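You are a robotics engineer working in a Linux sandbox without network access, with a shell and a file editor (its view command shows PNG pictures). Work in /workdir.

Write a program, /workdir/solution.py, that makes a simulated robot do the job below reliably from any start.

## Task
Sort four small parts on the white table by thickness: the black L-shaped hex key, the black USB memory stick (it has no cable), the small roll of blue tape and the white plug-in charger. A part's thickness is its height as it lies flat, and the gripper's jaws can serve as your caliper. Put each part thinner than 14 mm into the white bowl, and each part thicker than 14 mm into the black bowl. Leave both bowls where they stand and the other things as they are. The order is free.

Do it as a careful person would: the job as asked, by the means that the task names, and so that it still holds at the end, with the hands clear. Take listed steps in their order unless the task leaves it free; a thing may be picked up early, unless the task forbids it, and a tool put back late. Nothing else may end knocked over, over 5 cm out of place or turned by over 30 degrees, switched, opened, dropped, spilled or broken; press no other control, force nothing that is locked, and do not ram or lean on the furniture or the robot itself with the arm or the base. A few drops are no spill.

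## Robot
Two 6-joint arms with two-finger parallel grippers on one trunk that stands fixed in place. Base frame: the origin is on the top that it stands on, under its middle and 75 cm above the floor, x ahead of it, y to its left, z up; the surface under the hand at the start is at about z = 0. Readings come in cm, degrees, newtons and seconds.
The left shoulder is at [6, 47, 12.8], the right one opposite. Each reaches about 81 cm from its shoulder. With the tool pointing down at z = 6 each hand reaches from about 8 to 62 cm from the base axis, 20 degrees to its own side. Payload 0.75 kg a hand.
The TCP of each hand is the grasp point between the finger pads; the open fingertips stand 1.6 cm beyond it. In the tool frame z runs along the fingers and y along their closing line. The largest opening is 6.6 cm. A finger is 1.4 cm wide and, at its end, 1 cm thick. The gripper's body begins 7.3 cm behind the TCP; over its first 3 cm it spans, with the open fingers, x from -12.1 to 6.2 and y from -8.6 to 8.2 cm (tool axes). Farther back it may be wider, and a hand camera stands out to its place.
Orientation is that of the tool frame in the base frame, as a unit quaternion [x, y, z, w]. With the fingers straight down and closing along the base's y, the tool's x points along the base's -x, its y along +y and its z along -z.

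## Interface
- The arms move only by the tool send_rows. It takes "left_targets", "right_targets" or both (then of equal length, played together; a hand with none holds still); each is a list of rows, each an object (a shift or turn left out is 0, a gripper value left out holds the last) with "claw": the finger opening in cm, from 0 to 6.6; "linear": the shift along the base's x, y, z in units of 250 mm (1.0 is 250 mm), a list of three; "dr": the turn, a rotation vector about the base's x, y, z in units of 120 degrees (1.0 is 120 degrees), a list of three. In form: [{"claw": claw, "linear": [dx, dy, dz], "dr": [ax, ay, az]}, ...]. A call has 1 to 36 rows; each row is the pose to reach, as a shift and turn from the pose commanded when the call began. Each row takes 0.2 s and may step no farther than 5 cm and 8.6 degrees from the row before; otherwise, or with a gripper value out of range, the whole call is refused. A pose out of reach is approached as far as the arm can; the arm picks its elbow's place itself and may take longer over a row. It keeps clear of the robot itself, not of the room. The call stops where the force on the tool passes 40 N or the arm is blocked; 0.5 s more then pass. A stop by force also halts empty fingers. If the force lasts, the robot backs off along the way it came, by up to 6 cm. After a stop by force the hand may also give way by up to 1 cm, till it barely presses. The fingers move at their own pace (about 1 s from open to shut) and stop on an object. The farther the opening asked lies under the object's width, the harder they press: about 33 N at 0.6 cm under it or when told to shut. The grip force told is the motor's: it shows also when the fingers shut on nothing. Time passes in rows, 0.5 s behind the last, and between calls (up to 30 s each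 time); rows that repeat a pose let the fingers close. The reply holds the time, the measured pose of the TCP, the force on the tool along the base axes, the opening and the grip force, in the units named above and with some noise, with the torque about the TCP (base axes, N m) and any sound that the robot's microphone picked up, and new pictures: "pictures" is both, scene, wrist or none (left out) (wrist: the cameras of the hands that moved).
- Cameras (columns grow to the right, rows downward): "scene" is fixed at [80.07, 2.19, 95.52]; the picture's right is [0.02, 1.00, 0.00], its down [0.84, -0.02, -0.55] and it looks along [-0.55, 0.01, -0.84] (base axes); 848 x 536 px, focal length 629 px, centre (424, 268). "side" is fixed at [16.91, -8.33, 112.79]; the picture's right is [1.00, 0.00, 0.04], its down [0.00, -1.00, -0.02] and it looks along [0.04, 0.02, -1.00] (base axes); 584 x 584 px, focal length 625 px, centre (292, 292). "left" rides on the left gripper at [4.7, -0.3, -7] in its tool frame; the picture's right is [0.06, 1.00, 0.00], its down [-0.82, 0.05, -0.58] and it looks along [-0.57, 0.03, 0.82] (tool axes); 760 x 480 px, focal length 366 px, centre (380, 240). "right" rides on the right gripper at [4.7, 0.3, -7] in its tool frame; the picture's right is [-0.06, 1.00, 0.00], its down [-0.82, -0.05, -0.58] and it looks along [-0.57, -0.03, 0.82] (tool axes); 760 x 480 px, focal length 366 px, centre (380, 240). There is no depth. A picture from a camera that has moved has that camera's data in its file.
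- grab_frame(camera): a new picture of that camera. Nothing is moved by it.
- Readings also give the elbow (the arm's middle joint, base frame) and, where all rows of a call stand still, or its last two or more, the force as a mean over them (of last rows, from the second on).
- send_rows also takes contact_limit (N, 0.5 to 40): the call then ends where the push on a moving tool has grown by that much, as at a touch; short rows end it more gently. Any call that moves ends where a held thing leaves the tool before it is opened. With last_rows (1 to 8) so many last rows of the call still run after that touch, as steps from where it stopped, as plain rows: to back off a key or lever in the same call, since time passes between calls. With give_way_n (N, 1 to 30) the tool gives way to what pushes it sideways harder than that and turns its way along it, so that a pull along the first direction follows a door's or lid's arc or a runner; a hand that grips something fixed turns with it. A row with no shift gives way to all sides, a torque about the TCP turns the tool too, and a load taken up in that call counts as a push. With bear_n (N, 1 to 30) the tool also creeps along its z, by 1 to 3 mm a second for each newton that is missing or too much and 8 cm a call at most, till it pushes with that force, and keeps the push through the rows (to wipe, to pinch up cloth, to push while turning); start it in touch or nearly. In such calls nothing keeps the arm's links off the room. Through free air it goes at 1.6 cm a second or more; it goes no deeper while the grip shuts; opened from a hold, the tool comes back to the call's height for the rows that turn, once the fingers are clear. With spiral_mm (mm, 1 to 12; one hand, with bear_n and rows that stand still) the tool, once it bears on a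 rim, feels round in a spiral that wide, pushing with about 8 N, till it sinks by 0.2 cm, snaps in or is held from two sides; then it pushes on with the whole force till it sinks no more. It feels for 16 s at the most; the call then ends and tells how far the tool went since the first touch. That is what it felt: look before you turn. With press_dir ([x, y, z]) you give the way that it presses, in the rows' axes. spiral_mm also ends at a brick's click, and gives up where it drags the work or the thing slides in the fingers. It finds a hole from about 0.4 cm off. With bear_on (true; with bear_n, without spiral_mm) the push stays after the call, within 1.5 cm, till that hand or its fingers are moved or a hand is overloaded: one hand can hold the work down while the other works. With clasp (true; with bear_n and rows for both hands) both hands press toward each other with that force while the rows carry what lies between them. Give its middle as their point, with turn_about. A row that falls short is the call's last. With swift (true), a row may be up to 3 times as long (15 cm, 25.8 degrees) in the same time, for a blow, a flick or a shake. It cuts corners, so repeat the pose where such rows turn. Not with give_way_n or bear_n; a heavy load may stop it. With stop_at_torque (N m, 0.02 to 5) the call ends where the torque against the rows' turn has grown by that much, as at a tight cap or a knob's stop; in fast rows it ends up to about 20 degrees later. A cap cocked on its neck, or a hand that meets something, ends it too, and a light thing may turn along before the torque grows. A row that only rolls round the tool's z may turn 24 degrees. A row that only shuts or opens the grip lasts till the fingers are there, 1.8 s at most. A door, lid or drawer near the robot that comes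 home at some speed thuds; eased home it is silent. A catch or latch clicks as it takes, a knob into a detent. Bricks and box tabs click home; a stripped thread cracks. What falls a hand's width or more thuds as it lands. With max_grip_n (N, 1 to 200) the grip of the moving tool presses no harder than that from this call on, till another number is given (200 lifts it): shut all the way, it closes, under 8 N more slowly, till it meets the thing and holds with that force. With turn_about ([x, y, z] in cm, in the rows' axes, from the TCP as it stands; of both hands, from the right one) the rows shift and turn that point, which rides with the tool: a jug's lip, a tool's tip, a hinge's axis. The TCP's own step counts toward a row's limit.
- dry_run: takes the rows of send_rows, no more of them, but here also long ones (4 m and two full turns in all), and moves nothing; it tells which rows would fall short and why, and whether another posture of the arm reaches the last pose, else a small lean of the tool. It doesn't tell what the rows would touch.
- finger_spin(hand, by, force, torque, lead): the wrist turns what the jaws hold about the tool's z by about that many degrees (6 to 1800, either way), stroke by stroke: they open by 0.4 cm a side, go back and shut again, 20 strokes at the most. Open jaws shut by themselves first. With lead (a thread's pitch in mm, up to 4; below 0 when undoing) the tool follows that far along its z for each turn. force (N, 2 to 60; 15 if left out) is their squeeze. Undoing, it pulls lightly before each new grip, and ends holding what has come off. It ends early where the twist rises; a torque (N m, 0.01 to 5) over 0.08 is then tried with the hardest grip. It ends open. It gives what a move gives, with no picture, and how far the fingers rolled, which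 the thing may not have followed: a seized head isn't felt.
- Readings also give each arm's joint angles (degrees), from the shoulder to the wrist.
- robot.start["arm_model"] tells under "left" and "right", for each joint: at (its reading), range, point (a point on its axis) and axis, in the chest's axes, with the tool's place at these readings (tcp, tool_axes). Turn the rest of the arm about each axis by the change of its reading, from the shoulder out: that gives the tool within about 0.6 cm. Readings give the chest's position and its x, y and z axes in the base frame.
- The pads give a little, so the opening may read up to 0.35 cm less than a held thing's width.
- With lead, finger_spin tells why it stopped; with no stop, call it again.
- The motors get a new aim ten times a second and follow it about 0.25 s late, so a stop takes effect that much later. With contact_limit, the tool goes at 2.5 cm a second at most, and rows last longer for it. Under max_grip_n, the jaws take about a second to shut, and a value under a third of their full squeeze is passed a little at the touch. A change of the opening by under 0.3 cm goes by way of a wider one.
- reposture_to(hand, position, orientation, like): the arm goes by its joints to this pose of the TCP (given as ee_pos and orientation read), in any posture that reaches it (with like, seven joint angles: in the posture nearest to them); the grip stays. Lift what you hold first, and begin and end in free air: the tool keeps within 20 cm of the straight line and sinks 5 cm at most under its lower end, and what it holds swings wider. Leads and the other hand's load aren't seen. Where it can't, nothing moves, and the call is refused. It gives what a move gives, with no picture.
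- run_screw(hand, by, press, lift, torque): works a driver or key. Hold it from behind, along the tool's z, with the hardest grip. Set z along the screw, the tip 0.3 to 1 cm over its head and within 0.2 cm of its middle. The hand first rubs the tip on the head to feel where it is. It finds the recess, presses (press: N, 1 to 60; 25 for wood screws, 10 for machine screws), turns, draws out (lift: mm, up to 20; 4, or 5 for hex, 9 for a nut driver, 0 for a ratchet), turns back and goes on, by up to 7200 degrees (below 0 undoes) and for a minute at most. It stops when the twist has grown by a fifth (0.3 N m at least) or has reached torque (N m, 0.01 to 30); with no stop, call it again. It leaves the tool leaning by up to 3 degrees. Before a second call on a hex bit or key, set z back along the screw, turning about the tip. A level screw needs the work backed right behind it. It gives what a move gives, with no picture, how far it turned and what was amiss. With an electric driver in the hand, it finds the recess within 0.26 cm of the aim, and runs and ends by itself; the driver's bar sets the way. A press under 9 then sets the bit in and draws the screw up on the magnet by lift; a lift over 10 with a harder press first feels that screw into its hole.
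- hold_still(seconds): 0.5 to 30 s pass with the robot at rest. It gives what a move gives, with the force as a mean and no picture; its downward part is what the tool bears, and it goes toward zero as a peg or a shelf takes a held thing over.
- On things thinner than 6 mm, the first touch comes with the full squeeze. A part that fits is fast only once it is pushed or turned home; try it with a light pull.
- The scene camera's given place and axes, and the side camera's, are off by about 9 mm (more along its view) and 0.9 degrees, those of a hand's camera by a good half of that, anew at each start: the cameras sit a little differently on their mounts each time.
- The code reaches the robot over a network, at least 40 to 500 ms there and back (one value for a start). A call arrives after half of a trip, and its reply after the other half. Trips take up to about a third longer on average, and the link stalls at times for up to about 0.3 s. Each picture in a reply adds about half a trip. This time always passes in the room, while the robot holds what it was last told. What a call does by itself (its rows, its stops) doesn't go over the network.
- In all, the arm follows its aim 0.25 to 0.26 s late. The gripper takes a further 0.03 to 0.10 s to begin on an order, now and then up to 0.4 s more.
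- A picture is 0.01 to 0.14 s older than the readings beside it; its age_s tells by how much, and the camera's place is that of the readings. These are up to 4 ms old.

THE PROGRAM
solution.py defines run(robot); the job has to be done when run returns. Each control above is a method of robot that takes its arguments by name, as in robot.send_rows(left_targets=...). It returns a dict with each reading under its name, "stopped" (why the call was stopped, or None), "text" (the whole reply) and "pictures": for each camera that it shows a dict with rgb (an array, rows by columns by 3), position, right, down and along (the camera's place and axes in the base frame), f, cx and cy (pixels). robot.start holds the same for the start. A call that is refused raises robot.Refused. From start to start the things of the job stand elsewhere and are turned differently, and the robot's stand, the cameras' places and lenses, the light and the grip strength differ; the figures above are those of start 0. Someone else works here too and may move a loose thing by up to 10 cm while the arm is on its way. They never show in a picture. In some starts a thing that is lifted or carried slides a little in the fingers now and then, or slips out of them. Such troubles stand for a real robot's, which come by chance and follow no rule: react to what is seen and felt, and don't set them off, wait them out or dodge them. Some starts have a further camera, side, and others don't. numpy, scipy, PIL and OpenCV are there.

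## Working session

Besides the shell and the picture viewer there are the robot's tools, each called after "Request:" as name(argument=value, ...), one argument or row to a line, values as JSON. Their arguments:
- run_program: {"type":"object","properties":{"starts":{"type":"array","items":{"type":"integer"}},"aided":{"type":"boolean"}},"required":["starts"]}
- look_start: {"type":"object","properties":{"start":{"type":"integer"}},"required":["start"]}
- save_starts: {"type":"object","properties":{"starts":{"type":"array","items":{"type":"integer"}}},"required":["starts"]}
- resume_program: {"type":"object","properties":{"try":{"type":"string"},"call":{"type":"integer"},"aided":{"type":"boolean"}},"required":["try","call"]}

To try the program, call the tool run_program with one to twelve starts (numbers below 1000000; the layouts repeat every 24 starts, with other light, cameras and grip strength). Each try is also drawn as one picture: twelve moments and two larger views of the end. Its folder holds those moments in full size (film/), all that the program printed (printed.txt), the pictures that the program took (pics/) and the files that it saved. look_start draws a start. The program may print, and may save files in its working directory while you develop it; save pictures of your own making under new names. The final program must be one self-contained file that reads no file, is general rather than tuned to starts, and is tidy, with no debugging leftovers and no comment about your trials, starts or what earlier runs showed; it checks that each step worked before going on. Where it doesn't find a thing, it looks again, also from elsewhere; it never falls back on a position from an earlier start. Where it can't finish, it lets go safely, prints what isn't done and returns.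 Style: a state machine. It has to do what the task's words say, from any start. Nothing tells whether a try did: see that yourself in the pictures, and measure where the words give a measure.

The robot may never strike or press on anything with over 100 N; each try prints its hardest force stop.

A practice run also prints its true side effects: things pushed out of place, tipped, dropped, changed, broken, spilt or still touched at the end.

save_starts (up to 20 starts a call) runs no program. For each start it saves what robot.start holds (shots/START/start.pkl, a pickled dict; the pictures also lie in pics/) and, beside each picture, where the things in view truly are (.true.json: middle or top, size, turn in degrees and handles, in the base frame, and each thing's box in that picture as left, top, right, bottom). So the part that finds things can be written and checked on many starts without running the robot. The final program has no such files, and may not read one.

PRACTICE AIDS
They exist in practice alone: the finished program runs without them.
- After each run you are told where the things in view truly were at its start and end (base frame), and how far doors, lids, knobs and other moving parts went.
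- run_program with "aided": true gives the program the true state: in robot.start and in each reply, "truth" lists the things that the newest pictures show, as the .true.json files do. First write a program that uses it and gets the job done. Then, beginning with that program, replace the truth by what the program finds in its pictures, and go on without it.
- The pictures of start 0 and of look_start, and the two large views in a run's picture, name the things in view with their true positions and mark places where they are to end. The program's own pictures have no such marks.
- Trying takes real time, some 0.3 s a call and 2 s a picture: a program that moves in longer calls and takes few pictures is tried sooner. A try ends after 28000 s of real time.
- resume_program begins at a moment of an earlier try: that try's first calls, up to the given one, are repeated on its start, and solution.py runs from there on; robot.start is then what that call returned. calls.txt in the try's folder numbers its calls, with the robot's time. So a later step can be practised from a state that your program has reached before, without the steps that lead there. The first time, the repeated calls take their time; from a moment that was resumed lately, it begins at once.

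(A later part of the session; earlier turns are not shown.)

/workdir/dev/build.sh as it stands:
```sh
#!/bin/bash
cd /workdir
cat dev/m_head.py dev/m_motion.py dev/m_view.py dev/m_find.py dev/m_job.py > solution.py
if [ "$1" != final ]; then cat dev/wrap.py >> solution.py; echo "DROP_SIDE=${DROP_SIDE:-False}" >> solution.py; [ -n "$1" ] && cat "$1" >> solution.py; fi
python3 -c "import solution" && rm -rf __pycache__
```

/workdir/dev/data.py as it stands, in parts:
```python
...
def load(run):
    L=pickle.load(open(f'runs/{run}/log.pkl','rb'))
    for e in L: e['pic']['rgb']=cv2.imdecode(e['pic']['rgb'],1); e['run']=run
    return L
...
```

Request:
run_program(
  starts=[1023,122,150,128,168,147],
  aided=true,
)

```text
start 1023: the program ran to its end; ended at 327 s after 241 calls; force stops 0; side effects: none; picture: runs/044_start1023/film.png
truly, at the start (base frame, cm): usb stick middle [9.3, -11.8, 0.5], turned 120.0 degrees; cereal bowl middle [32.6, -14.0, 3.4], turned 0.0 degrees; usb charger middle [8.9, 20.0, 1.2], turned -94.0 degrees; takeout bowl middle [32.4, 8.4, 3.5], turned 45.0 degrees; insulating tape middle [10.7, 0.9, 1.0], turned -14.0 degrees; hex key middle [19.7, -17.7, 0.3], turned -121.0 degrees; onion middle [47.6, -20.0, 3.9], turned 10.0 degrees; banana middle [44.5, 24.2, 1.6]; marker pen middle [26.6, -38.0, 0.9], turned 0.0 degrees; paper cup middle [61.6, -18.0, 5.6], turned 0.0 degrees; chilli middle [40.9, 32.8, 0.9], turned 0.0 degrees; dinner plate middle [54.6, -40.0, 1.3], turned 0.0 degrees; raisin bagel middle [41.0, 44.3, 1.9]
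truly, at the end (base frame, cm): usb stick middle [32.0, -13.7, 1.3], turned -128.0 degrees; cereal bowl middle [32.6, -14.0, 3.4], turned 0.0 degrees; usb charger middle [32.0, 7.9, 1.6], turned -60.0 degrees; takeout bowl middle [32.4, 8.4, 3.5], turned 45.0 degrees; insulating tape middle [35.2, 8.2, 2.8], turned -34.0 degrees; hex key middle [33.8, -14.2, 2.7], turned -124.0 degrees; potato middle [29.9, 55.9, 2.6], turned 70.0 degrees; marker pen middle [26.6, -38.0, 0.9], turned 0.0 degrees; raisin bagel middle [41.0, 44.3, 1.9]; chilli middle [40.9, 32.8, 0.9], turned 0.0 degrees; wide usb plug middle [24.6, 68.8, 0.3], turned -140.0 degrees; dinner plate middle [54.6, -40.0, 1.3], turned 0.0 degrees; banana middle [44.5, 24.2, 1.6]; onion middle [47.6, -20.0, 3.9], turned 10.0 degrees
charger: 24 mm thick, for the black bowl
tape: 19 mm thick, for the black bowl
  doubted {'white bowl'}
USB stick: 8 mm thick, for the white bowl
  doubted {'white bowl'}
hex key: 5 mm thick, for the white bowl
all four parts are sorted
cpu 22 pics 42

start 122: the program ran to its end; ended at 309 s after 254 calls; force stops 0; side effects: none; picture: runs/044_start122/film.png
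truly, at the start (base frame, cm): usb stick middle [11.8, -1.9, 0.5], turned 73.0 degrees; cereal bowl middle [24.9, -14.2, 3.4], turned 73.0 degrees; usb charger middle [13.5, 18.6, 1.2], turned -159.0 degrees; takeout bowl middle [40.2, 8.3, 3.5], turned -3.0 degrees; insulating tape middle [10.5, 7.3, 1.0], turned -120.0 degrees; hex key middle [10.5, -19.4, 0.3], turned -91.0 degrees; onion middle [49.2, -20.0, 3.9], turned 10.0 degrees; banana middle [44.5, 24.2, 1.6]; chilli middle [40.9, 32.8, 0.9], turned 0.0 degrees; paper cup middle [63.2, -18.0, 5.6], turned 0.0 degrees; marker pen middle [28.2, -38.0, 0.9], turned 0.0 degrees; raisin bagel middle [41.0, 44.3, 1.9]; dinner plate middle [56.2, -40.0, 1.3], turned 0.0 degrees
truly, at the end (base frame, cm): usb stick middle [24.3, -13.6, 1.3], turned 60.0 degrees; cereal bowl middle [24.9, -14.2, 3.4], turned 73.0 degrees; usb charger middle [40.5, 7.6, 1.6], turned -49.0 degrees; takeout bowl middle [40.2, 8.3, 3.5], turned -3.0 degrees; insulating tape middle [39.5, 7.5, 3.8], turned -130.0 degrees; hex key middle [26.1, -14.3, 2.9], turned -108.0 degrees; potato middle [29.9, 55.9, 2.6], turned 70.0 degrees; marker pen middle [28.2, -38.0, 0.9], turned 0.0 degrees; raisin bagel middle [41.0, 44.3, 1.9]; chilli middle [40.9, 32.8, 0.9], turned 0.0 degrees; wide usb plug middle [24.6, 68.8, 0.3], turned -140.0 degrees; banana middle [44.5, 24.2, 1.6]; dinner plate middle [56.2, -40.0, 1.3], turned 0.0 degrees; onion middle [49.2, -20.0, 3.9], turned 10.0 degrees
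charger: 24 mm thick, for the black bowl
  doubted {'white bowl'}
tape: 19 mm thick, for the black bowl
USB stick: 9 mm thick, for the white bowl
hex key: 5 mm thick, for the white bowl
all four parts are sorted
cpu 25 pics 48

start 150: the program ran to its end; ended at 293 s after 247 calls; force stops 0; side effects: none; picture: runs/044_start150/film.png
truly, at the start (base frame, cm): usb stick middle [22.4, -8.5, 0.5], turned -151.0 degrees; cereal bowl middle [40.8, -18.5, 3.4], turned 0.0 degrees; usb charger middle [18.0, 15.3, 1.2], turned 169.0 degrees; takeout bowl middle [52.0, 8.6, 3.5], turned -20.0 degrees; insulating tape middle [31.9, -0.2, 1.0], turned 118.0 degrees; hex key middle [13.6, -18.2, 0.3], turned 11.0 degrees; banana middle [44.5, 24.2, 1.6]; chilli middle [40.9, 32.8, 0.9], turned 0.0 degrees; marker pen middle [35.1, -38.0, 0.9], turned 0.0 degrees; onion middle [56.1, -20.0, 3.9], turned 10.0 degrees; raisin bagel middle [41.0, 44.3, 1.9]; paper cup middle [70.1, -18.0, 5.6], turned 0.0 degrees
truly, at the end (base frame, cm): usb stick middle [40.5, -18.8, 1.3], turned -142.0 degrees; cereal bowl middle [40.8, -18.5, 3.4], turned 0.0 degrees; usb charger middle [51.0, 11.2, 1.6], turned 139.0 degrees; takeout bowl middle [51.8, 9.4, 3.5], turned -25.0 degrees; insulating tape middle [51.2, 10.6, 3.8], turned 151.0 degrees; hex key middle [40.1, -17.6, 2.7], turned 40.0 degrees; potato middle [29.9, 55.9, 2.6], turned 70.0 degrees; raisin bagel middle [41.0, 44.3, 1.9]; marker pen middle [35.1, -38.0, 0.9], turned 0.0 degrees; chilli middle [40.9, 32.8, 0.9], turned 0.0 degrees; wide usb plug middle [24.6, 68.8, 0.3], turned -140.0 degrees; banana middle [44.5, 24.2, 1.6]; dinner plate middle [63.1, -40.0, 1.3], turned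 0.0 degrees; onion middle [56.1, -20.0, 3.9], turned 10.0 degrees
charger: 23 mm thick, for the black bowl
tape: 18 mm thick, for the black bowl
USB stick: 9 mm thick, for the white bowl
hex key: 5 mm thick, for the white bowl
all four parts are sorted
cpu 24 pics 46

start 128: the program ran to its end; ended at 293 s after 256 calls; force stops 0; side effects: none; picture: runs/044_start128/film.png
truly, at the start (base frame, cm): usb stick middle [12.3, -14.6, 0.5], turned -167.0 degrees; cereal bowl middle [37.8, -15.2, 3.4], turned -178.0 degrees; usb charger middle [21.2, 6.3, 1.2], turned -76.0 degrees; takeout bowl middle [38.8, 8.6, 3.5], turned 2.0 degrees; insulating tape middle [12.2, -6.3, 1.0], turned -10.0 degrees; hex key middle [25.8, -35.1, 0.3], turned 169.0 degrees; banana middle [44.5, 24.2, 1.6]; marker pen middle [32.0, -41.5, 0.9], turned 0.0 degrees; onion middle [53.0, -23.5, 3.9], turned 10.0 degrees; chilli middle [40.9, 32.8, 0.9], turned 0.0 degrees
truly, at the end (base frame, cm): usb stick middle [37.1, -14.3, 1.7], turned -150.0 degrees; cereal bowl middle [37.7, -15.2, 3.4], turned -177.0 degrees; usb charger middle [40.4, 8.8, 1.6], turned -49.0 degrees; takeout bowl middle [38.8, 8.6, 3.5], turned 2.0 degrees; insulating tape middle [37.2, 10.0, 3.0], turned 26.0 degrees; hex key middle [38.9, -16.0, 3.1], turned -137.0 degrees; marker pen middle [32.0, -41.5, 0.9], turned 0.0 degrees; raisin bagel middle [41.0, 44.3, 1.9]; chilli middle [40.9, 32.8, 0.9], turned 0.0 degrees; banana middle [44.5, 24.2, 1.6]; dinner plate middle [60.0, -43.5, 1.3], turned 0.0 degrees; onion middle [53.0, -23.5, 3.9], turned 10.0 degrees
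charger: 24 mm thick, for the black bowl
tape: 18 mm thick, for the black bowl
USB stick: 8 mm thick, for the white bowl
  doubted {'white bowl'}
hex key: 5 mm thick, for the white bowl
all four parts are sorted
cpu 26 pics 49

start 168: the program ran to its end; ended at 275 s after 245 calls; force stops 0; side effects: none; picture: runs/044_start168/film.png
truly, at the start (base frame, cm): usb stick middle [12.7, -24.9, 0.5], turned -52.0 degrees; cereal bowl middle [32.3, -24.8, 3.4], turned -9.0 degrees; usb charger middle [22.4, -5.9, 1.2], turned -150.0 degrees; takeout bowl middle [46.2, -4.1, 3.5], turned 100.0 degrees; insulating tape middle [5.9, -12.7, 1.0], turned -40.0 degrees; hex key middle [17.6, -36.8, 0.3], turned -45.0 degrees; potato middle [29.9, 45.9, 2.6], turned 70.0 degrees; raisin bagel middle [41.0, 34.3, 1.9]; marker pen middle [25.7, -48.0, 0.9], turned 0.0 degrees; onion middle [46.7, -30.0, 3.9], turned 10.0 degrees; dinner plate middle [53.7, -50.0, 1.3], turned 0.0 degrees; wide usb plug middle [24.6, 58.8, 0.3], turned -140.0 degrees; chilli middle [40.9, 22.8, 0.9], turned 0.0 degrees; long usb cable middle [53.8, 67.0, 0.2]; paper cup middle [60.7, -28.0, 5.6], turned 0.0 degrees; cross screwdriver middle [31.0, 76.0, 1.5], turned 8.0 degrees
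truly, at the end (base frame, cm): usb stick middle [31.7, -24.7, 1.3], turned -131.0 degrees; cereal bowl middle [32.3, -24.8, 3.4], turned -9.0 degrees; usb charger middle [37.2, -1.3, 1.6], turned -123.0 degrees; takeout bowl middle [37.3, -1.1, 3.5], turned 97.0 degrees; insulating tape middle [36.8, -1.4, 3.8], turned -75.0 degrees; hex key middle [32.7, -23.4, 2.8], turned -37.0 degrees; potato middle [29.9, 45.9, 2.6], turned 70.0 degrees; marker pen middle [25.7, -48.0, 0.9], turned 0.0 degrees; wide usb plug middle [24.6, 58.8, 0.3], turned -140.0 degrees; raisin bagel middle [41.0, 34.3, 1.9]; onion middle [46.7, -30.0, 3.9], turned 10.0 degrees; dinner plate middle [53.7, -50.0, 1.3], turned 0.0 degrees; chilli middle [40.9, 22.8, 0.9], turned 0.0 degrees; cross screwdriver middle [31.0, 76.0, 1.5], turned 8.0 degrees; long usb cable middle [53.8, 67.0, 0.2]; paper cup middle [60.7, -28.0, 5.6], turned 0.0 degrees
  doubted {'black bowl'}
charger: 23 mm thick, for the black bowl
tape: 19 mm thick, for the black bowl
USB stick: 9 mm thick, for the white bowl
  doubted {'white bowl'}
hex key: 4 mm thick, for the white bowl
all four parts are sorted
cpu 25 pics 42

start 147: the program ran to its end; ended at 317 s after 241 calls; force stops 0; side effects: none; picture: runs/044_start147/film.png
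truly, at the start (base frame, cm): usb stick middle [12.4, -19.0, 0.5], turned 71.0 degrees; cereal bowl middle [34.2, -29.0, 3.4], turned 59.0 degrees; usb charger middle [13.3, 5.2, 1.2], turned 19.0 degrees; takeout bowl middle [43.0, 7.8, 3.5], turned 14.0 degrees; insulating tape middle [24.2, 0.1, 1.0], turned -118.0 degrees; hex key middle [13.6, -27.7, 0.3], turned -150.0 degrees; potato middle [29.9, 55.9, 2.6], turned 70.0 degrees; marker pen middle [32.0, -41.6, 0.9], turned 0.0 degrees; raisin bagel middle [41.0, 44.3, 1.9]; chilli middle [40.9, 32.8, 0.9], turned 0.0 degrees; wide usb plug middle [24.6, 68.8, 0.3], turned -140.0 degrees; onion middle [53.0, -23.6, 3.9], turned 10.0 degrees; banana middle [44.5, 24.2, 1.6]; dinner plate middle [60.0, -43.6, 1.3], turned 0.0 degrees
truly, at the end (base frame, cm): usb stick middle [34.7, -28.8, 1.3], turned 30.0 degrees; cereal bowl middle [34.2, -29.0, 3.4], turned 59.0 degrees; usb charger middle [44.2, 7.7, 1.6], turned -49.0 degrees; takeout bowl middle [43.0, 7.8, 3.5], turned 14.0 degrees; insulating tape middle [43.1, 8.6, 3.8], turned -91.0 degrees; hex key middle [35.3, -30.1, 2.9], turned -139.0 degrees; potato middle [29.9, 55.9, 2.6], turned 70.0 degrees; marker pen middle [32.0, -41.6, 0.9], turned 0.0 degrees; raisin bagel middle [41.0, 44.3, 1.9]; chilli middle [40.9, 32.8, 0.9], turned 0.0 degrees; wide usb plug middle [24.6, 68.8, 0.3], turned -140.0 degrees; banana middle [44.5, 24.2, 1.6]; dinner plate middle [60.0, -43.6, 1.3], turned 0.0 degrees; onion middle [53.0, -23.6, 3.9], turned 10.0 degrees
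charger: 24 mm thick, for the black bowl
tape: 18 mm thick, for the black bowl
USB stick: 9 mm thick, for the white bowl
hex key: 5 mm thick, for the white bowl
all four parts are sorted
cpu 23 pics 47
```

```bash
cd /workdir && python3 - <<'E'
import pickle,numpy as np
L=pickle.load(open('runs/044_start168/log.pkl','rb'))
for e in L[:10]: print(e['i'],e['tag'],e['cam'],np.round(e['pose'][0],1),e['truth'].get('takeout bowl',{}).get('centre'))
E
sed -n 1,34p runs/044_start168/trace.txt | cut -c1-150
dev/build.sh final; cp solution.py dev/final_b.py; md5sum solution.py; awk 'length>120' solution.py | wc -l; python3 -m pyflakes solution.py 2>&1 | head -3; grep -n -i "truth\|open(\|pickle\|debug\|trial" solution.py; diff dev/final_a.py solution.py; tail -4 solution.py
```

```text
0 survey left [30.3 47.  28. ] [46.2, -4.1, 3.5]
1 survey right [ 30.2 -47.   28. ] [46.2, -4.1, 3.5]
2 survey scene [ 30.2 -47.   28. ] [46.2, -4.1, 3.5]
3 survey side [ 30.2 -47.   28. ] [46.2, -4.1, 3.5]
4 survey right [ 29.3 -26.9  16.6] [46.2, -4.1, 3.5]
5 survey right [43.5 -6.3 15.7] [46.2, -4.1, 3.5]
6 find right [21.8 -8.7 14.9] [37.3, -1.1, 3.5]
7 approach right [38.6 -5.9 15.8] [37.3, -1.1, 3.5]
8 approach right [20.5 -5.8 10.8] [37.3, -1.1, 3.5]
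9 approach right [22.3 -5.   6.7] [37.3, -1.1, 3.5]
SURVEY None #0 t0
      #1 t2 l [30.28, 46.98, 28.0] g6.61 F[13.0, 0.0, 10.0] 
      #3 t4 r [30.23, -47.01, 28.03] g6.57 F[11.0, 1.0, 10.0] 
      #5 t6 r [30.22, -47.02, 28.0] g6.57 F[10.0, 1.0, 8.0] 
    p3 fixed black bowl: [L0 0.98 s1.00 e[1.0, -0.3]] [L0 0.78 s1.00 e[3.4, 0.1]]
    p3 fixed black bowl: [L0 1.00 s1.00 e[0.1, 0.7]] [L0 0.67 s1.00 e[-39.5, -37.3]]
    p3 fixed white bowl: [L1 0.77 s1.00 e[1.9, 0.3]] [L0 0.69 s1.00 e[0.9, -0.2]]
    p3 fixed white bowl: [L1 1.00 s1.00 e[0.2, 0.5]] [L0 0.90 s1.00 e[0.3, 0.3]]
    p3 fixed charger: [L0 0.94 s1.00 e[1.6, -0.2]] [L0 0.78 s1.00 e[-22.5, 42.4]]
    p3 fixed charger: [L0 1.00 s1.00 e[0.2, 0.7]] [L0 0.69 s1.00 e[-8.5, -31.8]]
    p3 fixed USB stick: [L0 0.94 s1.00 e[2.0, 0.0]] [L0 0.74 s1.00 e[47.0, -13.8]]
    p3 fixed USB stick: [L0 0.99 s1.00 e[0.0, 0.5]] [L0 0.76 s1.00 e[1.0, -0.6]]
    p3 fixed hex key: [L0 0.99 s1.00 e[1.9, 0.5]] [L0 0.85 s1.00 e[0.3, 83.7]]
    p3 fixed hex key: [L0 1.00 s1.00 e[0.1, 0.4]] [L1 0.53 s1.00 e[6.4, 0.2]]
    p3 fixed tape: [L0 1.00 s1.00 e[2.1, -0.2]] [L0 0.49 s1.00 e[4.4, 0.3]]
    p3 fixed tape: [L0 1.00 s1.00 e[-0.1, 0.5]]
      #9 t14 r [29.3, -26.9, 16.59] g6.57 F[2.0, 0.0, 7.0] 
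    p4 wrist white bowl: [L1 1.00 s0.83 e[-0.1, 0.8]] [L0 0.95 s0.82 e[-0.0, 0.9]]
    p4 wrist white bowl: [L0 1.00 s0.83 e[-0.2, 0.8]] [L0 0.44 s0.78 e[2.7, 1.6]]
      #12 t16 r [43.49, -6.34, 15.67] g6.57 F[4.0, 5.0, 5.0] 
    p5 wrist black bowl: [L0 1.00 s0.62 e[-0.2, 0.6]] [L0 0.65 s0.56 e[-1.3, 0.7]]
CHOOSE None #13 t16
FIND charger #13 t16
      #15 t19 r [21.78, -8.71, 14.86] g6.57 F[7.0, 17.0, 4.0] 
    p6 wrist charger: [L0 1.00 s1.00 e[-0.4, 0.8]] [L0 0.41 s1.00 e[4.2, -0.9]]
    p6 wrist white bowl: 
    p6 wrist black bowl: [L0 0.98 s0.48 e[-0.5, 0.5]] [L0 0.56 s0.54 e[-1.7, -2.1]]
APPROACH charger #16 t19
      #18 t22 r [38.63, -5.94, 15.77] g6.57 F[-17.0, -22.0, -9.0] 
    p7 wrist black bowl: [L0 1.00 s0.67 e[-0.1, 0.9]] [L0 0.26 s0.77 e[-0.9, 4.6]]
      #21 t25 r [20.49, -5.85, 10.85] g6.57 F[2.0, 6.0, 5.0] 
    p8 track white: [0.98 s1.00 d[-0.1, -0.3]]
      #23 t28 r [22.33, -4.99, 6.69] g5.80 F[1.0, 4.0, 7.0] 
    p9 track white: [0.90 s1.00 d[0.2, -0.1]]
814a447db104c1f8a93144d56702ec05  solution.py
0
python3.13: No module named pyflakes
246a247
>         """The poses as rows; a turn that passes half a turn goes on the same way round."""
248,250c249,254
<         rows = [{"linear": ((pose.place - self.aim.place) / 25).tolist(),
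<                  "dr": ((pose.turn * self.aim.turn.inv()).as_rotvec(degrees=True) / 120).tolist(),
<                  **claw} for pose in poses]
---
>         rows, turn = [], np.zeros(3)
>         for pose in poses:
>             before, turn = turn, (pose.turn * self.aim.turn.inv()).as_rotvec(degrees=True)
>             if np.linalg.norm(turn - before) > 180:
>                 turn *= 1 - 360 / np.linalg.norm(turn)
>             rows.append({"linear": ((pose.place - self.aim.place) / 25).tolist(), "dr": (turn / 120).tolist(), **claw})
854a859
>         self.doubted = set()        # the bowls that seem to have moved since
1069,1070c1074,1075
<         for place, height in self.likely_places(bowl):
<             if apart(place, self.known[bowl].place) < 14 and self.look_at(place, height, bowl, shun):
---
>         for place, _ in self.likely_places(bowl):
>             if apart(place, self.known[bowl].place) < 14 and self.look_at(place, CRUISE, bowl, shun):
1078c1083
<         """Places the bowls round the part anew by the latest view, as far as that shows them."""
---
>         """Corrects the places of the bowls round the part by the latest view; a long shift only raises a doubt."""
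1082c1087,1097
<                     self.known[name] = bowl
---
>                     if apart(bowl.place, self.known[name].place) < 2.5:
>                         self.known[name] = bowl
>                     else:
>                         self.doubted.add(name)
> 
>     def settle_doubts(self, bowl):
>         """From the side a bowl's shadow can pass for the bowl, so a doubted one gets a look from above."""
>         view_of_part = self.view
>         while self.doubted:
>             self.find(self.doubted.pop(), bowl)
>         self.view = view_of_part
1335a1351
>             cell.settle_doubts(self.bowl)


def run(robot):
    Sorter(robot).run()
```

Request:
run_program(
  starts=[2000,2001,2002,2003,2004,2005,2006,2007,2008,2009,2010,2011],
)

```text
start 2000: the program ran to its end; ended at 376 s after 228 calls; force stops 0; side effects: none; picture: runs/045_start2000/film.png
truly, at the start (base frame, cm): usb stick middle [12.3, -14.6, 0.5], turned -167.0 degrees; cereal bowl middle [37.8, -15.2, 3.4], turned -178.0 degrees; usb charger middle [21.2, 6.3, 1.2], turned -76.0 degrees; takeout bowl middle [38.8, 8.6, 3.5], turned 2.0 degrees; insulating tape middle [12.2, -6.3, 1.0], turned -10.0 degrees; hex key middle [25.8, -35.1, 0.3], turned 169.0 degrees; potato middle [29.9, 55.9, 2.6], turned 70.0 degrees; raisin bagel middle [41.0, 44.3, 1.9]; marker pen middle [32.0, -41.5, 0.9], turned 0.0 degrees; chilli middle [40.9, 32.8, 0.9], turned 0.0 degrees; wide usb plug middle [24.6, 68.8, 0.3], turned -140.0 degrees; onion middle [53.0, -23.5, 3.9], turned 10.0 degrees; banana middle [44.5, 24.2, 1.6]; dinner plate middle [60.0, -43.5, 1.3], turned 0.0 degrees
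truly, at the end (base frame, cm): usb stick middle [37.7, -15.5, 1.3], turned -132.0 degrees; cereal bowl middle [37.8, -15.2, 3.4], turned -178.0 degrees; usb charger middle [40.2, 8.6, 1.6], turned -49.0 degrees; takeout bowl middle [38.8, 8.6, 3.5], turned 2.0 degrees; insulating tape middle [39.7, 9.2, 3.8], turned -8.0 degrees; hex key middle [38.4, -15.1, 2.6], turned -131.0 degrees; potato middle [29.9, 55.9, 2.6], turned 70.0 degrees; marker pen middle [32.0, -41.5, 0.9], turned 0.0 degrees; raisin bagel middle [41.0, 44.3, 1.9]; chilli middle [40.9, 32.8, 0.9], turned 0.0 degrees; wide usb plug middle [24.6, 68.8, 0.3], turned -140.0 degrees; banana middle [44.5, 24.2, 1.6]; dinner plate middle [60.0, -43.5, 1.3], turned 0.0 degrees; onion middle [53.0, -23.5, 3.9], turned 10.0 degrees
charger: 23 mm thick, for the black bowl
tape: 19 mm thick, for the black bowl
USB stick: 8 mm thick, for the white bowl
approach: the hex key is no longer in sight
hex key: 5 mm thick, for the white bowl
all four parts are sorted

start 2001: the program ran to its end; ended at 280 s after 218 calls; force stops 0; side effects: none; picture: runs/045_start2001/film.png
truly, at the start (base frame, cm): usb stick middle [18.1, -25.0, 0.5], turned -77.0 degrees; cereal bowl middle [38.1, -17.1, 3.4], turned 85.0 degrees; usb charger middle [19.8, 4.8, 1.2], turned -162.0 degrees; takeout bowl middle [39.2, 8.4, 3.5], turned -72.0 degrees; insulating tape middle [17.0, -2.4, 1.0], turned 177.0 degrees; hex key middle [26.9, -33.9, 0.3], turned -153.0 degrees; potato middle [29.9, 55.9, 2.6], turned 70.0 degrees; raisin bagel middle [41.0, 44.3, 1.9]; chilli middle [40.9, 32.8, 0.9], turned 0.0 degrees; marker pen middle [32.0, -42.5, 0.9], turned 0.0 degrees; wide usb plug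 middle [24.6, 68.8, 0.3], turned -140.0 degrees; banana middle [44.5, 24.2, 1.6]; onion middle [53.0, -24.5, 3.9], turned 10.0 degrees
truly, at the end (base frame, cm): usb stick middle [38.1, -17.6, 1.3], turned -127.0 degrees; cereal bowl middle [38.1, -17.1, 3.4], turned 85.0 degrees; usb charger middle [40.0, 8.2, 1.6], turned -55.0 degrees; takeout bowl middle [39.2, 8.4, 3.5], turned -72.0 degrees; insulating tape middle [39.2, 9.6, 3.8], turned -167.0 degrees; hex key middle [37.2, -15.1, 3.3], turned -130.0 degrees; potato middle [29.9, 55.9, 2.6], turned 70.0 degrees; marker pen middle [32.0, -42.5, 0.9], turned 0.0 degrees; raisin bagel middle [41.0, 44.3, 1.9]; chilli middle [40.9, 32.8, 0.9], turned 0.0 degrees; wide usb plug middle [24.6, 68.8, 0.3], turned -140.0 degrees; banana middle [44.5, 24.2, 1.6]; dinner plate middle [60.0, -44.5, 1.3], turned 0.0 degrees; onion middle [53.0, -24.5, 3.9], turned 10.0 degrees
charger: 24 mm thick, for the black bowl
tape: 19 mm thick, for the black bowl
USB stick: 8 mm thick, for the white bowl
hex key: 5 mm thick, for the white bowl
all four parts are sorted

start 2002: the program ran to its end; ended at 334 s after 272 calls; force stops 0; side effects: none; picture: runs/045_start2002/film.png
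truly, at the start (base frame, cm): usb stick middle [6.5, -17.2, 0.5], turned 46.0 degrees; cereal bowl middle [26.3, -28.5, 3.4], turned 87.0 degrees; usb charger middle [8.4, 6.7, 1.2], turned 103.0 degrees; takeout bowl middle [44.6, 2.4, 3.5], turned 22.0 degrees; insulating tape middle [14.1, -5.8, 1.0], turned -98.0 degrees; hex key middle [6.0, -29.2, 0.3], turned 141.0 degrees; potato middle [29.9, 50.9, 2.6], turned 70.0 degrees; raisin bagel middle [41.0, 39.3, 1.9]; wide usb plug middle [24.6, 63.8, 0.3], turned -140.0 degrees; marker pen middle [28.6, -43.0, 0.9], turned 0.0 degrees; chilli middle [40.9, 27.8, 0.9], turned 0.0 degrees; onion middle [49.6, -25.0, 3.9], turned 10.0 degrees; banana middle [44.5, 19.2, 1.6]
truly, at the end (base frame, cm): usb stick middle [26.7, -28.6, 1.3], turned 45.0 degrees; cereal bowl middle [26.3, -28.5, 3.4], turned 87.0 degrees; usb charger middle [43.7, 2.5, 1.6], turned 129.0 degrees; takeout bowl middle [44.6, 2.4, 3.5], turned 22.0 degrees; insulating tape middle [44.1, 2.4, 3.8], turned -76.0 degrees; hex key middle [25.4, -27.6, 2.8], turned 43.0 degrees; potato middle [29.9, 50.9, 2.6], turned 70.0 degrees; marker pen middle [28.6, -43.0, 0.9], turned 0.0 degrees; raisin bagel middle [41.0, 39.3, 1.9]; wide usb plug middle [24.6, 63.8, 0.3], turned -140.0 degrees; chilli middle [40.9, 27.8, 0.9], turned 0.0 degrees; dinner plate middle [56.6, -45.0, 1.3], turned 0.0 degrees; onion middle [49.6, -25.0, 3.9], turned 10.0 degrees; banana middle [44.5, 19.2, 1.6]; cross screwdriver middle [31.0, 81.0, 1.5], turned 8.0 degrees; long usb cable middle [53.8, 72.0, 0.2]
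feel_top: the charger has moved
charger: 23 mm thick, for the black bowl
tape: 18 mm thick, for the black bowl
USB stick: 9 mm thick, for the white bowl
hex key: 5 mm thick, for the white bowl
all four parts are sorted

start 2003: the program ran to its end; ended at 286 s after 221 calls; force stops 0; side effects: none; picture: runs/045_start2003/film.png
truly, at the start (base frame, cm): usb stick middle [12.4, -9.3, 0.5], turned -11.0 degrees; cereal bowl middle [40.8, -14.0, 3.4], turned 0.0 degrees; usb charger middle [22.7, 16.7, 1.2], turned 133.0 degrees; takeout bowl middle [53.9, 10.5, 3.5], turned 178.0 degrees; insulating tape middle [14.0, 0.2, 1.0], turned -4.0 degrees; hex key middle [16.6, -18.2, 0.3], turned -1.0 degrees; banana middle [44.5, 24.2, 1.6]; marker pen middle [34.8, -38.0, 0.9], turned 0.0 degrees; onion middle [55.8, -20.0, 3.9], turned 10.0 degrees; chilli middle [40.9, 32.8, 0.9], turned 0.0 degrees; paper cup middle [69.8, -18.0, 5.6], turned 0.0 degrees; raisin bagel middle [41.0, 44.3, 1.9]
truly, at the end (base frame, cm): usb stick middle [40.7, -14.2, 1.3], turned 41.0 degrees; cereal bowl middle [40.8, -14.0, 3.4], turned 0.0 degrees; usb charger middle [52.2, 10.7, 1.6], turned 146.0 degrees; takeout bowl middle [53.5, 10.5, 3.5], turned -179.0 degrees; insulating tape middle [52.7, 10.3, 3.8], turned 26.0 degrees; hex key middle [40.6, -15.0, 3.5], turned 41.0 degrees; raisin bagel middle [41.0, 44.3, 1.9]; marker pen middle [34.8, -38.0, 0.9], turned 0.0 degrees; chilli middle [40.9, 32.8, 0.9], turned 0.0 degrees; banana middle [44.5, 24.2, 1.6]; dinner plate middle [62.8, -40.0, 1.3], turned 0.0 degrees; onion middle [55.8, -20.0, 3.9], turned 10.0 degrees
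charger: 24 mm thick, for the black bowl
tape: 19 mm thick, for the black bowl
USB stick: 9 mm thick, for the white bowl
hex key: 5 mm thick, for the white bowl
all four parts are sorted

start 2004: the program ran to its end; ended at 328 s after 248 calls; force stops 0; side effects: none; picture: runs/045_start2004/film.png
truly, at the start (base frame, cm): usb stick middle [22.2, -12.9, 0.5], turned -62.0 degrees; cereal bowl middle [44.0, -15.2, 3.4], turned -3.0 degrees; usb charger middle [22.6, 10.5, 1.2], turned 15.0 degrees; takeout bowl middle [47.3, 10.2, 3.5], turned -165.0 degrees; insulating tape middle [27.0, -0.2, 1.0], turned -1.0 degrees; hex key middle [35.4, -29.5, 0.3], turned 111.0 degrees; marker pen middle [37.8, -38.0, 0.9], turned 0.0 degrees; banana middle [44.5, 24.2, 1.6]; onion middle [58.8, -20.0, 3.9], turned 10.0 degrees; chilli middle [40.9, 32.8, 0.9], turned 0.0 degrees
truly, at the end (base frame, cm): usb stick middle [43.4, -15.1, 1.3], turned -139.0 degrees; cereal bowl middle [44.0, -15.2, 3.4], turned -3.0 degrees; usb charger middle [47.9, 9.0, 1.6], turned -43.0 degrees; takeout bowl middle [47.3, 10.2, 3.5], turned -165.0 degrees; insulating tape middle [46.7, 10.0, 3.8], turned 26.0 degrees; hex key middle [43.8, -15.9, 2.6], turned 28.0 degrees; potato middle [29.9, 55.9, 2.6], turned 70.0 degrees; raisin bagel middle [41.0, 44.3, 1.9]; marker pen middle [37.8, -38.0, 0.9], turned 0.0 degrees; chilli middle [40.9, 32.8, 0.9], turned 0.0 degrees; banana middle [44.5, 24.2, 1.6]
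truly, parts that move: clamp release lever turns from 0 (shut) to 20 (open) degrees: -0 at the start, -0 to -0 on the way, -0 at the end
charger: 25 mm thick, for the black bowl
tape: 19 mm thick, for the black bowl
USB stick: 9 mm thick, for the white bowl
hex key: 5 mm thick, for the white bowl
carry: a move ended early: stopped in row 1 (right hand): the held thing left the tool; the commanded pose is now the measured one
the hex key does not show in the white bowl
all four parts are sorted

start 2005: the program ran to its end; ended at 358 s after 231 calls; force stops 0; side effects: none; picture: runs/045_start2005/film.png
truly, at the start (base frame, cm): usb stick middle [18.4, -19.4, 0.5], turned -44.0 degrees; cereal bowl middle [35.5, -19.9, 3.4], turned 108.0 degrees; usb charger middle [23.1, 4.2, 1.2], turned 113.0 degrees; takeout bowl middle [40.0, 9.5, 3.5], turned 14.0 degrees; insulating tape middle [15.7, -5.4, 1.0], turned 84.0 degrees; hex key middle [12.9, -30.2, 0.3], turned 72.0 degrees; marker pen middle [32.0, -41.8, 0.9], turned 0.0 degrees; banana middle [44.5, 24.2, 1.6]; onion middle [53.0, -23.8, 3.9], turned 10.0 degrees; chilli middle [40.9, 32.8, 0.9], turned 0.0 degrees; dinner plate middle [60.0, -43.8, 1.3], turned 0.0 degrees
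truly, at the end (base frame, cm): usb stick middle [34.8, -19.7, 1.3], turned -128.0 degrees; cereal bowl middle [35.5, -19.9, 3.4], turned 108.0 degrees; usb charger middle [39.2, 10.1, 1.6], turned 132.0 degrees; takeout bowl middle [40.0, 9.5, 3.5], turned 14.0 degrees; insulating tape middle [40.2, 9.6, 3.8], turned 102.0 degrees; hex key middle [36.0, -21.6, 3.1], turned 42.0 degrees; marker pen middle [32.0, -41.8, 0.9], turned 0.0 degrees; potato middle [29.9, 55.9, 2.6], turned 70.0 degrees; raisin bagel middle [41.0, 44.3, 1.9]; chilli middle [40.9, 32.8, 0.9], turned 0.0 degrees; banana middle [44.5, 24.2, 1.6]; dinner plate middle [60.0, -43.8, 1.3], turned 0.0 degrees; onion middle [53.0, -23.8, 3.9], turned 10.0 degrees
charger: 24 mm thick, for the black bowl
tape: 19 mm thick, for the black bowl
USB stick: 8 mm thick, for the white bowl
hex key: 5 mm thick, for the white bowl
all four parts are sorted

start 2006: the program ran to its end; ended at 290 s after 234 calls; force stops 0; side effects: none; picture: runs/045_start2006/film.png
truly, at the start (base frame, cm): usb stick middle [20.6, -22.1, 0.5], turned 57.0 degrees; cereal bowl middle [33.2, -24.0, 3.4], turned 0.0 degrees; usb charger middle [11.9, 5.5, 1.2], turned -138.0 degrees; takeout bowl middle [40.9, -2.1, 3.5], turned -29.0 degrees; insulating tape middle [9.1, -7.5, 1.0], turned 11.0 degrees; hex key middle [13.6, -35.7, 0.3], turned 11.0 degrees; potato middle [29.9, 45.9, 2.6], turned 70.0 degrees; marker pen middle [27.2, -48.0, 0.9], turned 0.0 degrees; wide usb plug middle [24.6, 58.8, 0.3], turned -140.0 degrees; raisin bagel middle [41.0, 34.3, 1.9]; onion middle [48.2, -30.0, 3.9], turned 10.0 degrees; dinner plate middle [55.2, -50.0, 1.3], turned 0.0 degrees; chilli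 middle [40.9, 22.8, 0.9], turned 0.0 degrees; cross screwdriver middle [31.0, 76.0, 1.5], turned 8.0 degrees; paper cup middle [62.2, -28.0, 5.6], turned 0.0 degrees; long usb cable middle [53.8, 67.0, 0.2]
truly, at the end (base frame, cm): usb stick middle [33.6, -23.8, 1.3], turned 36.0 degrees; cereal bowl middle [33.2, -24.0, 3.4], turned 0.0 degrees; usb charger middle [40.9, -2.7, 1.6], turned -130.0 degrees; takeout bowl middle [40.9, -2.1, 3.5], turned -29.0 degrees; insulating tape middle [41.4, -2.1, 3.8], turned -46.0 degrees; hex key middle [32.1, -22.5, 3.0], turned -139.0 degrees; potato middle [29.9, 45.9, 2.6], turned 70.0 degrees; marker pen middle [27.2, -48.0, 0.9], turned 0.0 degrees; wide usb plug middle [24.6, 58.8, 0.3], turned -140.0 degrees; raisin bagel middle [41.0, 34.3, 1.9]; onion middle [48.2, -30.0, 3.9], turned 10.0 degrees; dinner plate middle [55.2, -50.0, 1.3], turned 0.0 degrees; chilli middle [40.9, 22.8, 0.9], turned 0.0 degrees; cross screwdriver middle [31.0, 76.0, 1.5], turned 8.0 degrees; long usb cable middle [53.8, 67.0, 0.2]; paper cup middle [62.2, -28.0, 5.6], turned 0.0 degrees
charger: 24 mm thick, for the black bowl
tape: 18 mm thick, for the black bowl
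USB stick: 8 mm thick, for the white bowl
approach: the hex key is no longer in sight
hex key: 5 mm thick, for the white bowl
all four parts are sorted

start 2007: the program ran to its end; ended at 291 s after 227 calls; force stops 0; side effects: none; picture: runs/045_start2007/film.png
truly, at the start (base frame, cm): usb stick middle [9.3, -11.8, 0.5], turned 120.0 degrees; cereal bowl middle [32.6, -14.0, 3.4], turned 0.0 degrees; usb charger middle [8.9, 20.0, 1.2], turned -94.0 degrees; takeout bowl middle [32.4, 8.4, 3.5], turned 45.0 degrees; insulating tape middle [10.7, 0.9, 1.0], turned -14.0 degrees; hex key middle [19.7, -17.7, 0.3], turned -121.0 degrees; onion middle [47.6, -20.0, 3.9], turned 10.0 degrees; banana middle [44.5, 24.2, 1.6]; marker pen middle [26.6, -38.0, 0.9], turned 0.0 degrees; chilli middle [40.9, 32.8, 0.9], turned 0.0 degrees; paper cup middle [61.6, -18.0, 5.6], turned 0.0 degrees; dinner plate middle [54.6, -40.0, 1.3], turned 0.0 degrees
truly, at the end (base frame, cm): usb stick middle [33.1, -13.9, 1.3], turned -120.0 degrees; cereal bowl middle [32.6, -14.0, 3.4], turned 0.0 degrees; usb charger middle [32.5, 7.5, 1.6], turned -58.0 degrees; takeout bowl middle [32.4, 8.4, 3.5], turned 45.0 degrees; insulating tape middle [32.7, 8.4, 3.8], turned -44.0 degrees; hex key middle [33.7, -13.6, 2.7], turned -132.0 degrees; potato middle [29.9, 55.9, 2.6], turned 70.0 degrees; marker pen middle [26.6, -38.0, 0.9], turned 0.0 degrees; raisin bagel middle [41.0, 44.3, 1.9]; chilli middle [40.9, 32.8, 0.9], turned 0.0 degrees; dinner plate middle [54.6, -40.0, 1.3], turned 0.0 degrees; banana middle [44.5, 24.2, 1.6]; onion middle [47.6, -20.0, 3.9], turned 10.0 degrees
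charger: 24 mm thick, for the black bowl
tape: 19 mm thick, for the black bowl
USB stick: 9 mm thick, for the white bowl
hex key: 5 mm thick, for the white bowl
all four parts are sorted

start 2008: the program ran to its end; ended at 298 s after 248 calls; force stops 0; side effects: none; picture: runs/045_start2008/film.png
truly, at the start (base frame, cm): usb stick middle [18.1, -6.6, 0.5], turned 66.0 degrees; cereal bowl middle [42.6, -15.8, 3.4], turned 5.0 degrees; usb charger middle [15.2, 16.8, 1.2], turned -165.0 degrees; takeout bowl middle [52.8, 8.2, 3.5], turned -25.0 degrees; insulating tape middle [27.1, -4.1, 1.0], turned -29.0 degrees; hex key middle [15.7, -15.6, 0.3], turned 47.0 degrees; banana middle [44.5, 24.2, 1.6]; marker pen middle [36.0, -38.0, 0.9], turned 0.0 degrees; onion middle [57.0, -20.0, 3.9], turned 10.0 degrees; chilli middle [40.9, 32.8, 0.9], turned 0.0 degrees; raisin bagel middle [41.0, 44.3, 1.9]; paper cup middle [71.0, -18.0, 5.6], turned 0.0 degrees
truly, at the end (base frame, cm): usb stick middle [42.4, -15.1, 1.3], turned 46.0 degrees; cereal bowl middle [42.6, -15.8, 3.4], turned 5.0 degrees; usb charger middle [52.0, 9.2, 1.6], turned 142.0 degrees; takeout bowl middle [52.8, 8.2, 3.5], turned -25.0 degrees; insulating tape middle [52.3, 8.6, 3.8], turned -44.0 degrees; hex key middle [41.7, -15.7, 2.6], turned 49.0 degrees; potato middle [29.9, 55.9, 2.6], turned 70.0 degrees; raisin bagel middle [41.0, 44.3, 1.9]; marker pen middle [36.0, -38.0, 0.9], turned 0.0 degrees; chilli middle [40.9, 32.8, 0.9], turned 0.0 degrees; banana middle [44.5, 24.2, 1.6]; dinner plate middle [64.0, -40.0, 1.3], turned 0.0 degrees
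charger: 23 mm thick, for the black bowl
tape: 18 mm thick, for the black bowl
USB stick: 8 mm thick, for the white bowl
hex key: 5 mm thick, for the white bowl
seize: the hex key slipped out
recover: a move ended early: stopped in row 1 (right hand): the held thing left the tool; the commanded pose is now the measured one
all four parts are sorted

start 2009: the program ran to its end; ended at 293 s after 227 calls; force stops 0; side effects: none; picture: runs/045_start2009/film.png
truly, at the start (base frame, cm): usb stick middle [10.0, -9.2, 0.5], turned -39.0 degrees; cereal bowl middle [36.2, -16.4, 3.4], turned -88.0 degrees; usb charger middle [13.5, 22.1, 1.2], turned 180.0 degrees; takeout bowl middle [40.9, 8.2, 3.5], turned -120.0 degrees; insulating tape middle [10.1, 4.5, 1.0], turned -175.0 degrees; hex key middle [20.5, -18.5, 0.3], turned 11.0 degrees; onion middle [49.9, -20.0, 3.9], turned 10.0 degrees; banana middle [44.5, 24.2, 1.6]; marker pen middle [28.9, -38.0, 0.9], turned 0.0 degrees; chilli middle [40.9, 32.8, 0.9], turned 0.0 degrees; paper cup middle [63.9, -18.0, 5.6], turned 0.0 degrees; raisin bagel middle [41.0, 44.3, 1.9]; dinner plate middle [56.9, -40.0, 1.3], turned 0.0 degrees
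truly, at the end (base frame, cm): usb stick middle [36.5, -16.1, 1.3], turned 44.0 degrees; cereal bowl middle [36.2, -16.4, 3.4], turned -88.0 degrees; usb charger middle [40.4, 8.5, 1.6], turned 133.0 degrees; takeout bowl middle [40.9, 8.2, 3.5], turned -120.0 degrees; insulating tape middle [40.7, 8.2, 3.8], turned -160.0 degrees; hex key middle [36.1, -15.9, 2.6], turned 36.0 degrees; potato middle [29.9, 55.9, 2.6], turned 70.0 degrees; marker pen middle [28.9, -38.0, 0.9], turned 0.0 degrees; raisin bagel middle [41.0, 44.3, 1.9]; chilli middle [40.9, 32.8, 0.9], turned 0.0 degrees; banana middle [44.5, 24.2, 1.6]; dinner plate middle [56.9, -40.0, 1.3], turned 0.0 degrees; onion middle [49.9, -20.0, 3.9], turned 10.0 degrees
charger: 25 mm thick, for the black bowl
approach: the tape is no longer in sight
tape: 19 mm thick, for the black bowl
USB stick: 9 mm thick, for the white bowl
hex key: 4 mm thick, for the white bowl
all four parts are sorted

start 2010: the program ran to its end; ended at 452 s after 312 calls; force stops 0; side effects: none; picture: runs/045_start2010/film.png
truly, at the start (base frame, cm): usb stick middle [15.7, -13.4, 0.5], turned -168.0 degrees; cereal bowl middle [28.7, -19.0, 3.4], turned 0.0 degrees; usb charger middle [9.6, 6.4, 1.2], turned -76.0 degrees; takeout bowl middle [42.1, 4.0, 3.5], turned -173.0 degrees; insulating tape middle [20.9, -4.2, 1.0], turned -162.0 degrees; hex key middle [15.4, -35.6, 0.3], turned 58.0 degrees; potato middle [24.9, 50.9, 2.6], turned 70.0 degrees; raisin bagel middle [36.0, 39.3, 1.9]; onion middle [43.7, -25.0, 3.9], turned 10.0 degrees; marker pen middle [22.7, -43.0, 0.9], turned 0.0 degrees; chilli middle [35.9, 27.8, 0.9], turned 0.0 degrees; wide usb plug middle [19.6,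 63.8, 0.3], turned -140.0 degrees; banana middle [39.5, 19.2, 1.6]; paper cup middle [57.7, -23.0, 5.6], turned 0.0 degrees; dinner plate middle [50.7, -45.0, 1.3], turned 0.0 degrees; long usb cable middle [48.8, 72.0, 0.2]
truly, at the end (base frame, cm): usb stick middle [28.3, -19.3, 1.3], turned -128.0 degrees; cereal bowl middle [28.7, -19.0, 3.4], turned 0.0 degrees; usb charger middle [41.6, 3.2, 2.2], turned -52.0 degrees; takeout bowl middle [42.1, 4.0, 3.5], turned -173.0 degrees; insulating tape middle [41.3, 6.4, 3.5], turned -171.0 degrees; hex key middle [27.1, -18.5, 3.1], turned 69.0 degrees; potato middle [24.9, 50.9, 2.6], turned 70.0 degrees; marker pen middle [22.7, -43.0, 0.9], turned 0.0 degrees; raisin bagel middle [36.0, 39.3, 1.9]; dinner plate middle [50.7, -45.0, 1.3], turned 0.0 degrees; chilli middle [35.9, 27.8, 0.9], turned 0.0 degrees; wide usb plug middle [19.6, 63.8, 0.3], turned -140.0 degrees; onion middle [43.7, -25.0, 3.9], turned 10.0 degrees; banana middle [39.5, 19.2, 1.6]; long usb cable middle [48.8, 72.0, 0.2]; paper cup middle [57.7, -23.0, 5.6], turned 0.0 degrees
charger: 24 mm thick, for the black bowl
carry: a move ended early: stopped in row 5 (left hand): the held thing left the tool; the commanded pose is now the measured one
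tape: 18 mm thick, for the black bowl
USB stick: 8 mm thick, for the white bowl
hex key: 5 mm thick, for the white bowl
seize: a move ended early: stopped in row 1 (right hand): the held thing left the tool; the commanded pose is now the measured one
the hex key does not show in the white bowl
seize: the hex key slipped out
recover: a move ended early: stopped in row 1 (right hand): the held thing left the tool; the commanded pose is now the measured one
the hex key does not show in the white bowl
all four parts are sorted

start 2011: the program ran to its end; ended at 385 s after 247 calls; force stops 0; side effects: none; picture: runs/045_start2011/film.png
truly, at the start (base frame, cm): usb stick middle [9.5, -11.1, 0.5], turned -9.0 degrees; cereal bowl middle [17.7, -22.2, 3.4], turned -94.0 degrees; usb charger middle [23.9, 18.4, 1.2], turned 163.0 degrees; takeout bowl middle [39.2, 10.0, 3.5], turned 83.0 degrees; insulating tape middle [10.6, 6.6, 1.0], turned -133.0 degrees; hex key middle [1.2, -16.9, 0.3], turned 163.0 degrees; onion middle [42.0, -20.0, 3.9], turned 10.0 degrees; paper cup middle [56.0, -18.0, 5.6], turned 0.0 degrees; banana middle [39.5, 24.2, 1.6]; marker pen middle [21.0, -38.0, 0.9], turned 0.0 degrees; chilli middle [35.9, 32.8, 0.9], turned 0.0 degrees; dinner plate middle [49.0, -40.0, 1.3], turned 0.0 degrees
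truly, at the end (base frame, cm): usb stick middle [17.3, -22.4, 1.3], turned -111.0 degrees; cereal bowl middle [17.7, -22.2, 3.4], turned -94.0 degrees; usb charger middle [38.6, 11.1, 1.6], turned 136.0 degrees; takeout bowl middle [39.2, 10.0, 3.5], turned 83.0 degrees; insulating tape middle [39.6, 10.5, 3.8], turned -109.0 degrees; hex key middle [16.8, -22.5, 2.7], turned 65.0 degrees; raisin bagel middle [36.0, 44.3, 1.9]; potato middle [24.9, 55.9, 2.6], turned 70.0 degrees; marker pen middle [21.0, -38.0, 0.9], turned 0.0 degrees; chilli middle [35.9, 32.8, 0.9], turned 0.0 degrees; dinner plate middle [49.0, -40.0, 1.3], turned 0.0 degrees; banana middle [39.5, 24.2, 1.6]; wide usb plug middle [19.6, 68.8, 0.3], turned -140.0 degrees; onion middle [42.0, -20.0, 3.9], turned 10.0 degrees
truly, parts that move: clamp release lever turns from 0 (shut) to 20 (open) degrees: -0 at the start, -0 to -0 on the way, -0 at the end
charger: 23 mm thick, for the black bowl
tape: 19 mm thick, for the black bowl
USB stick: 9 mm thick, for the white bowl
hex key: 5 mm thick, for the white bowl
seize: the hex key slipped out
recover: a move ended early: stopped in row 1 (right hand): the held thing left the tool; the commanded pose is now the measured one
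the hex key does not show in the white bowl
all four parts are sorted
```

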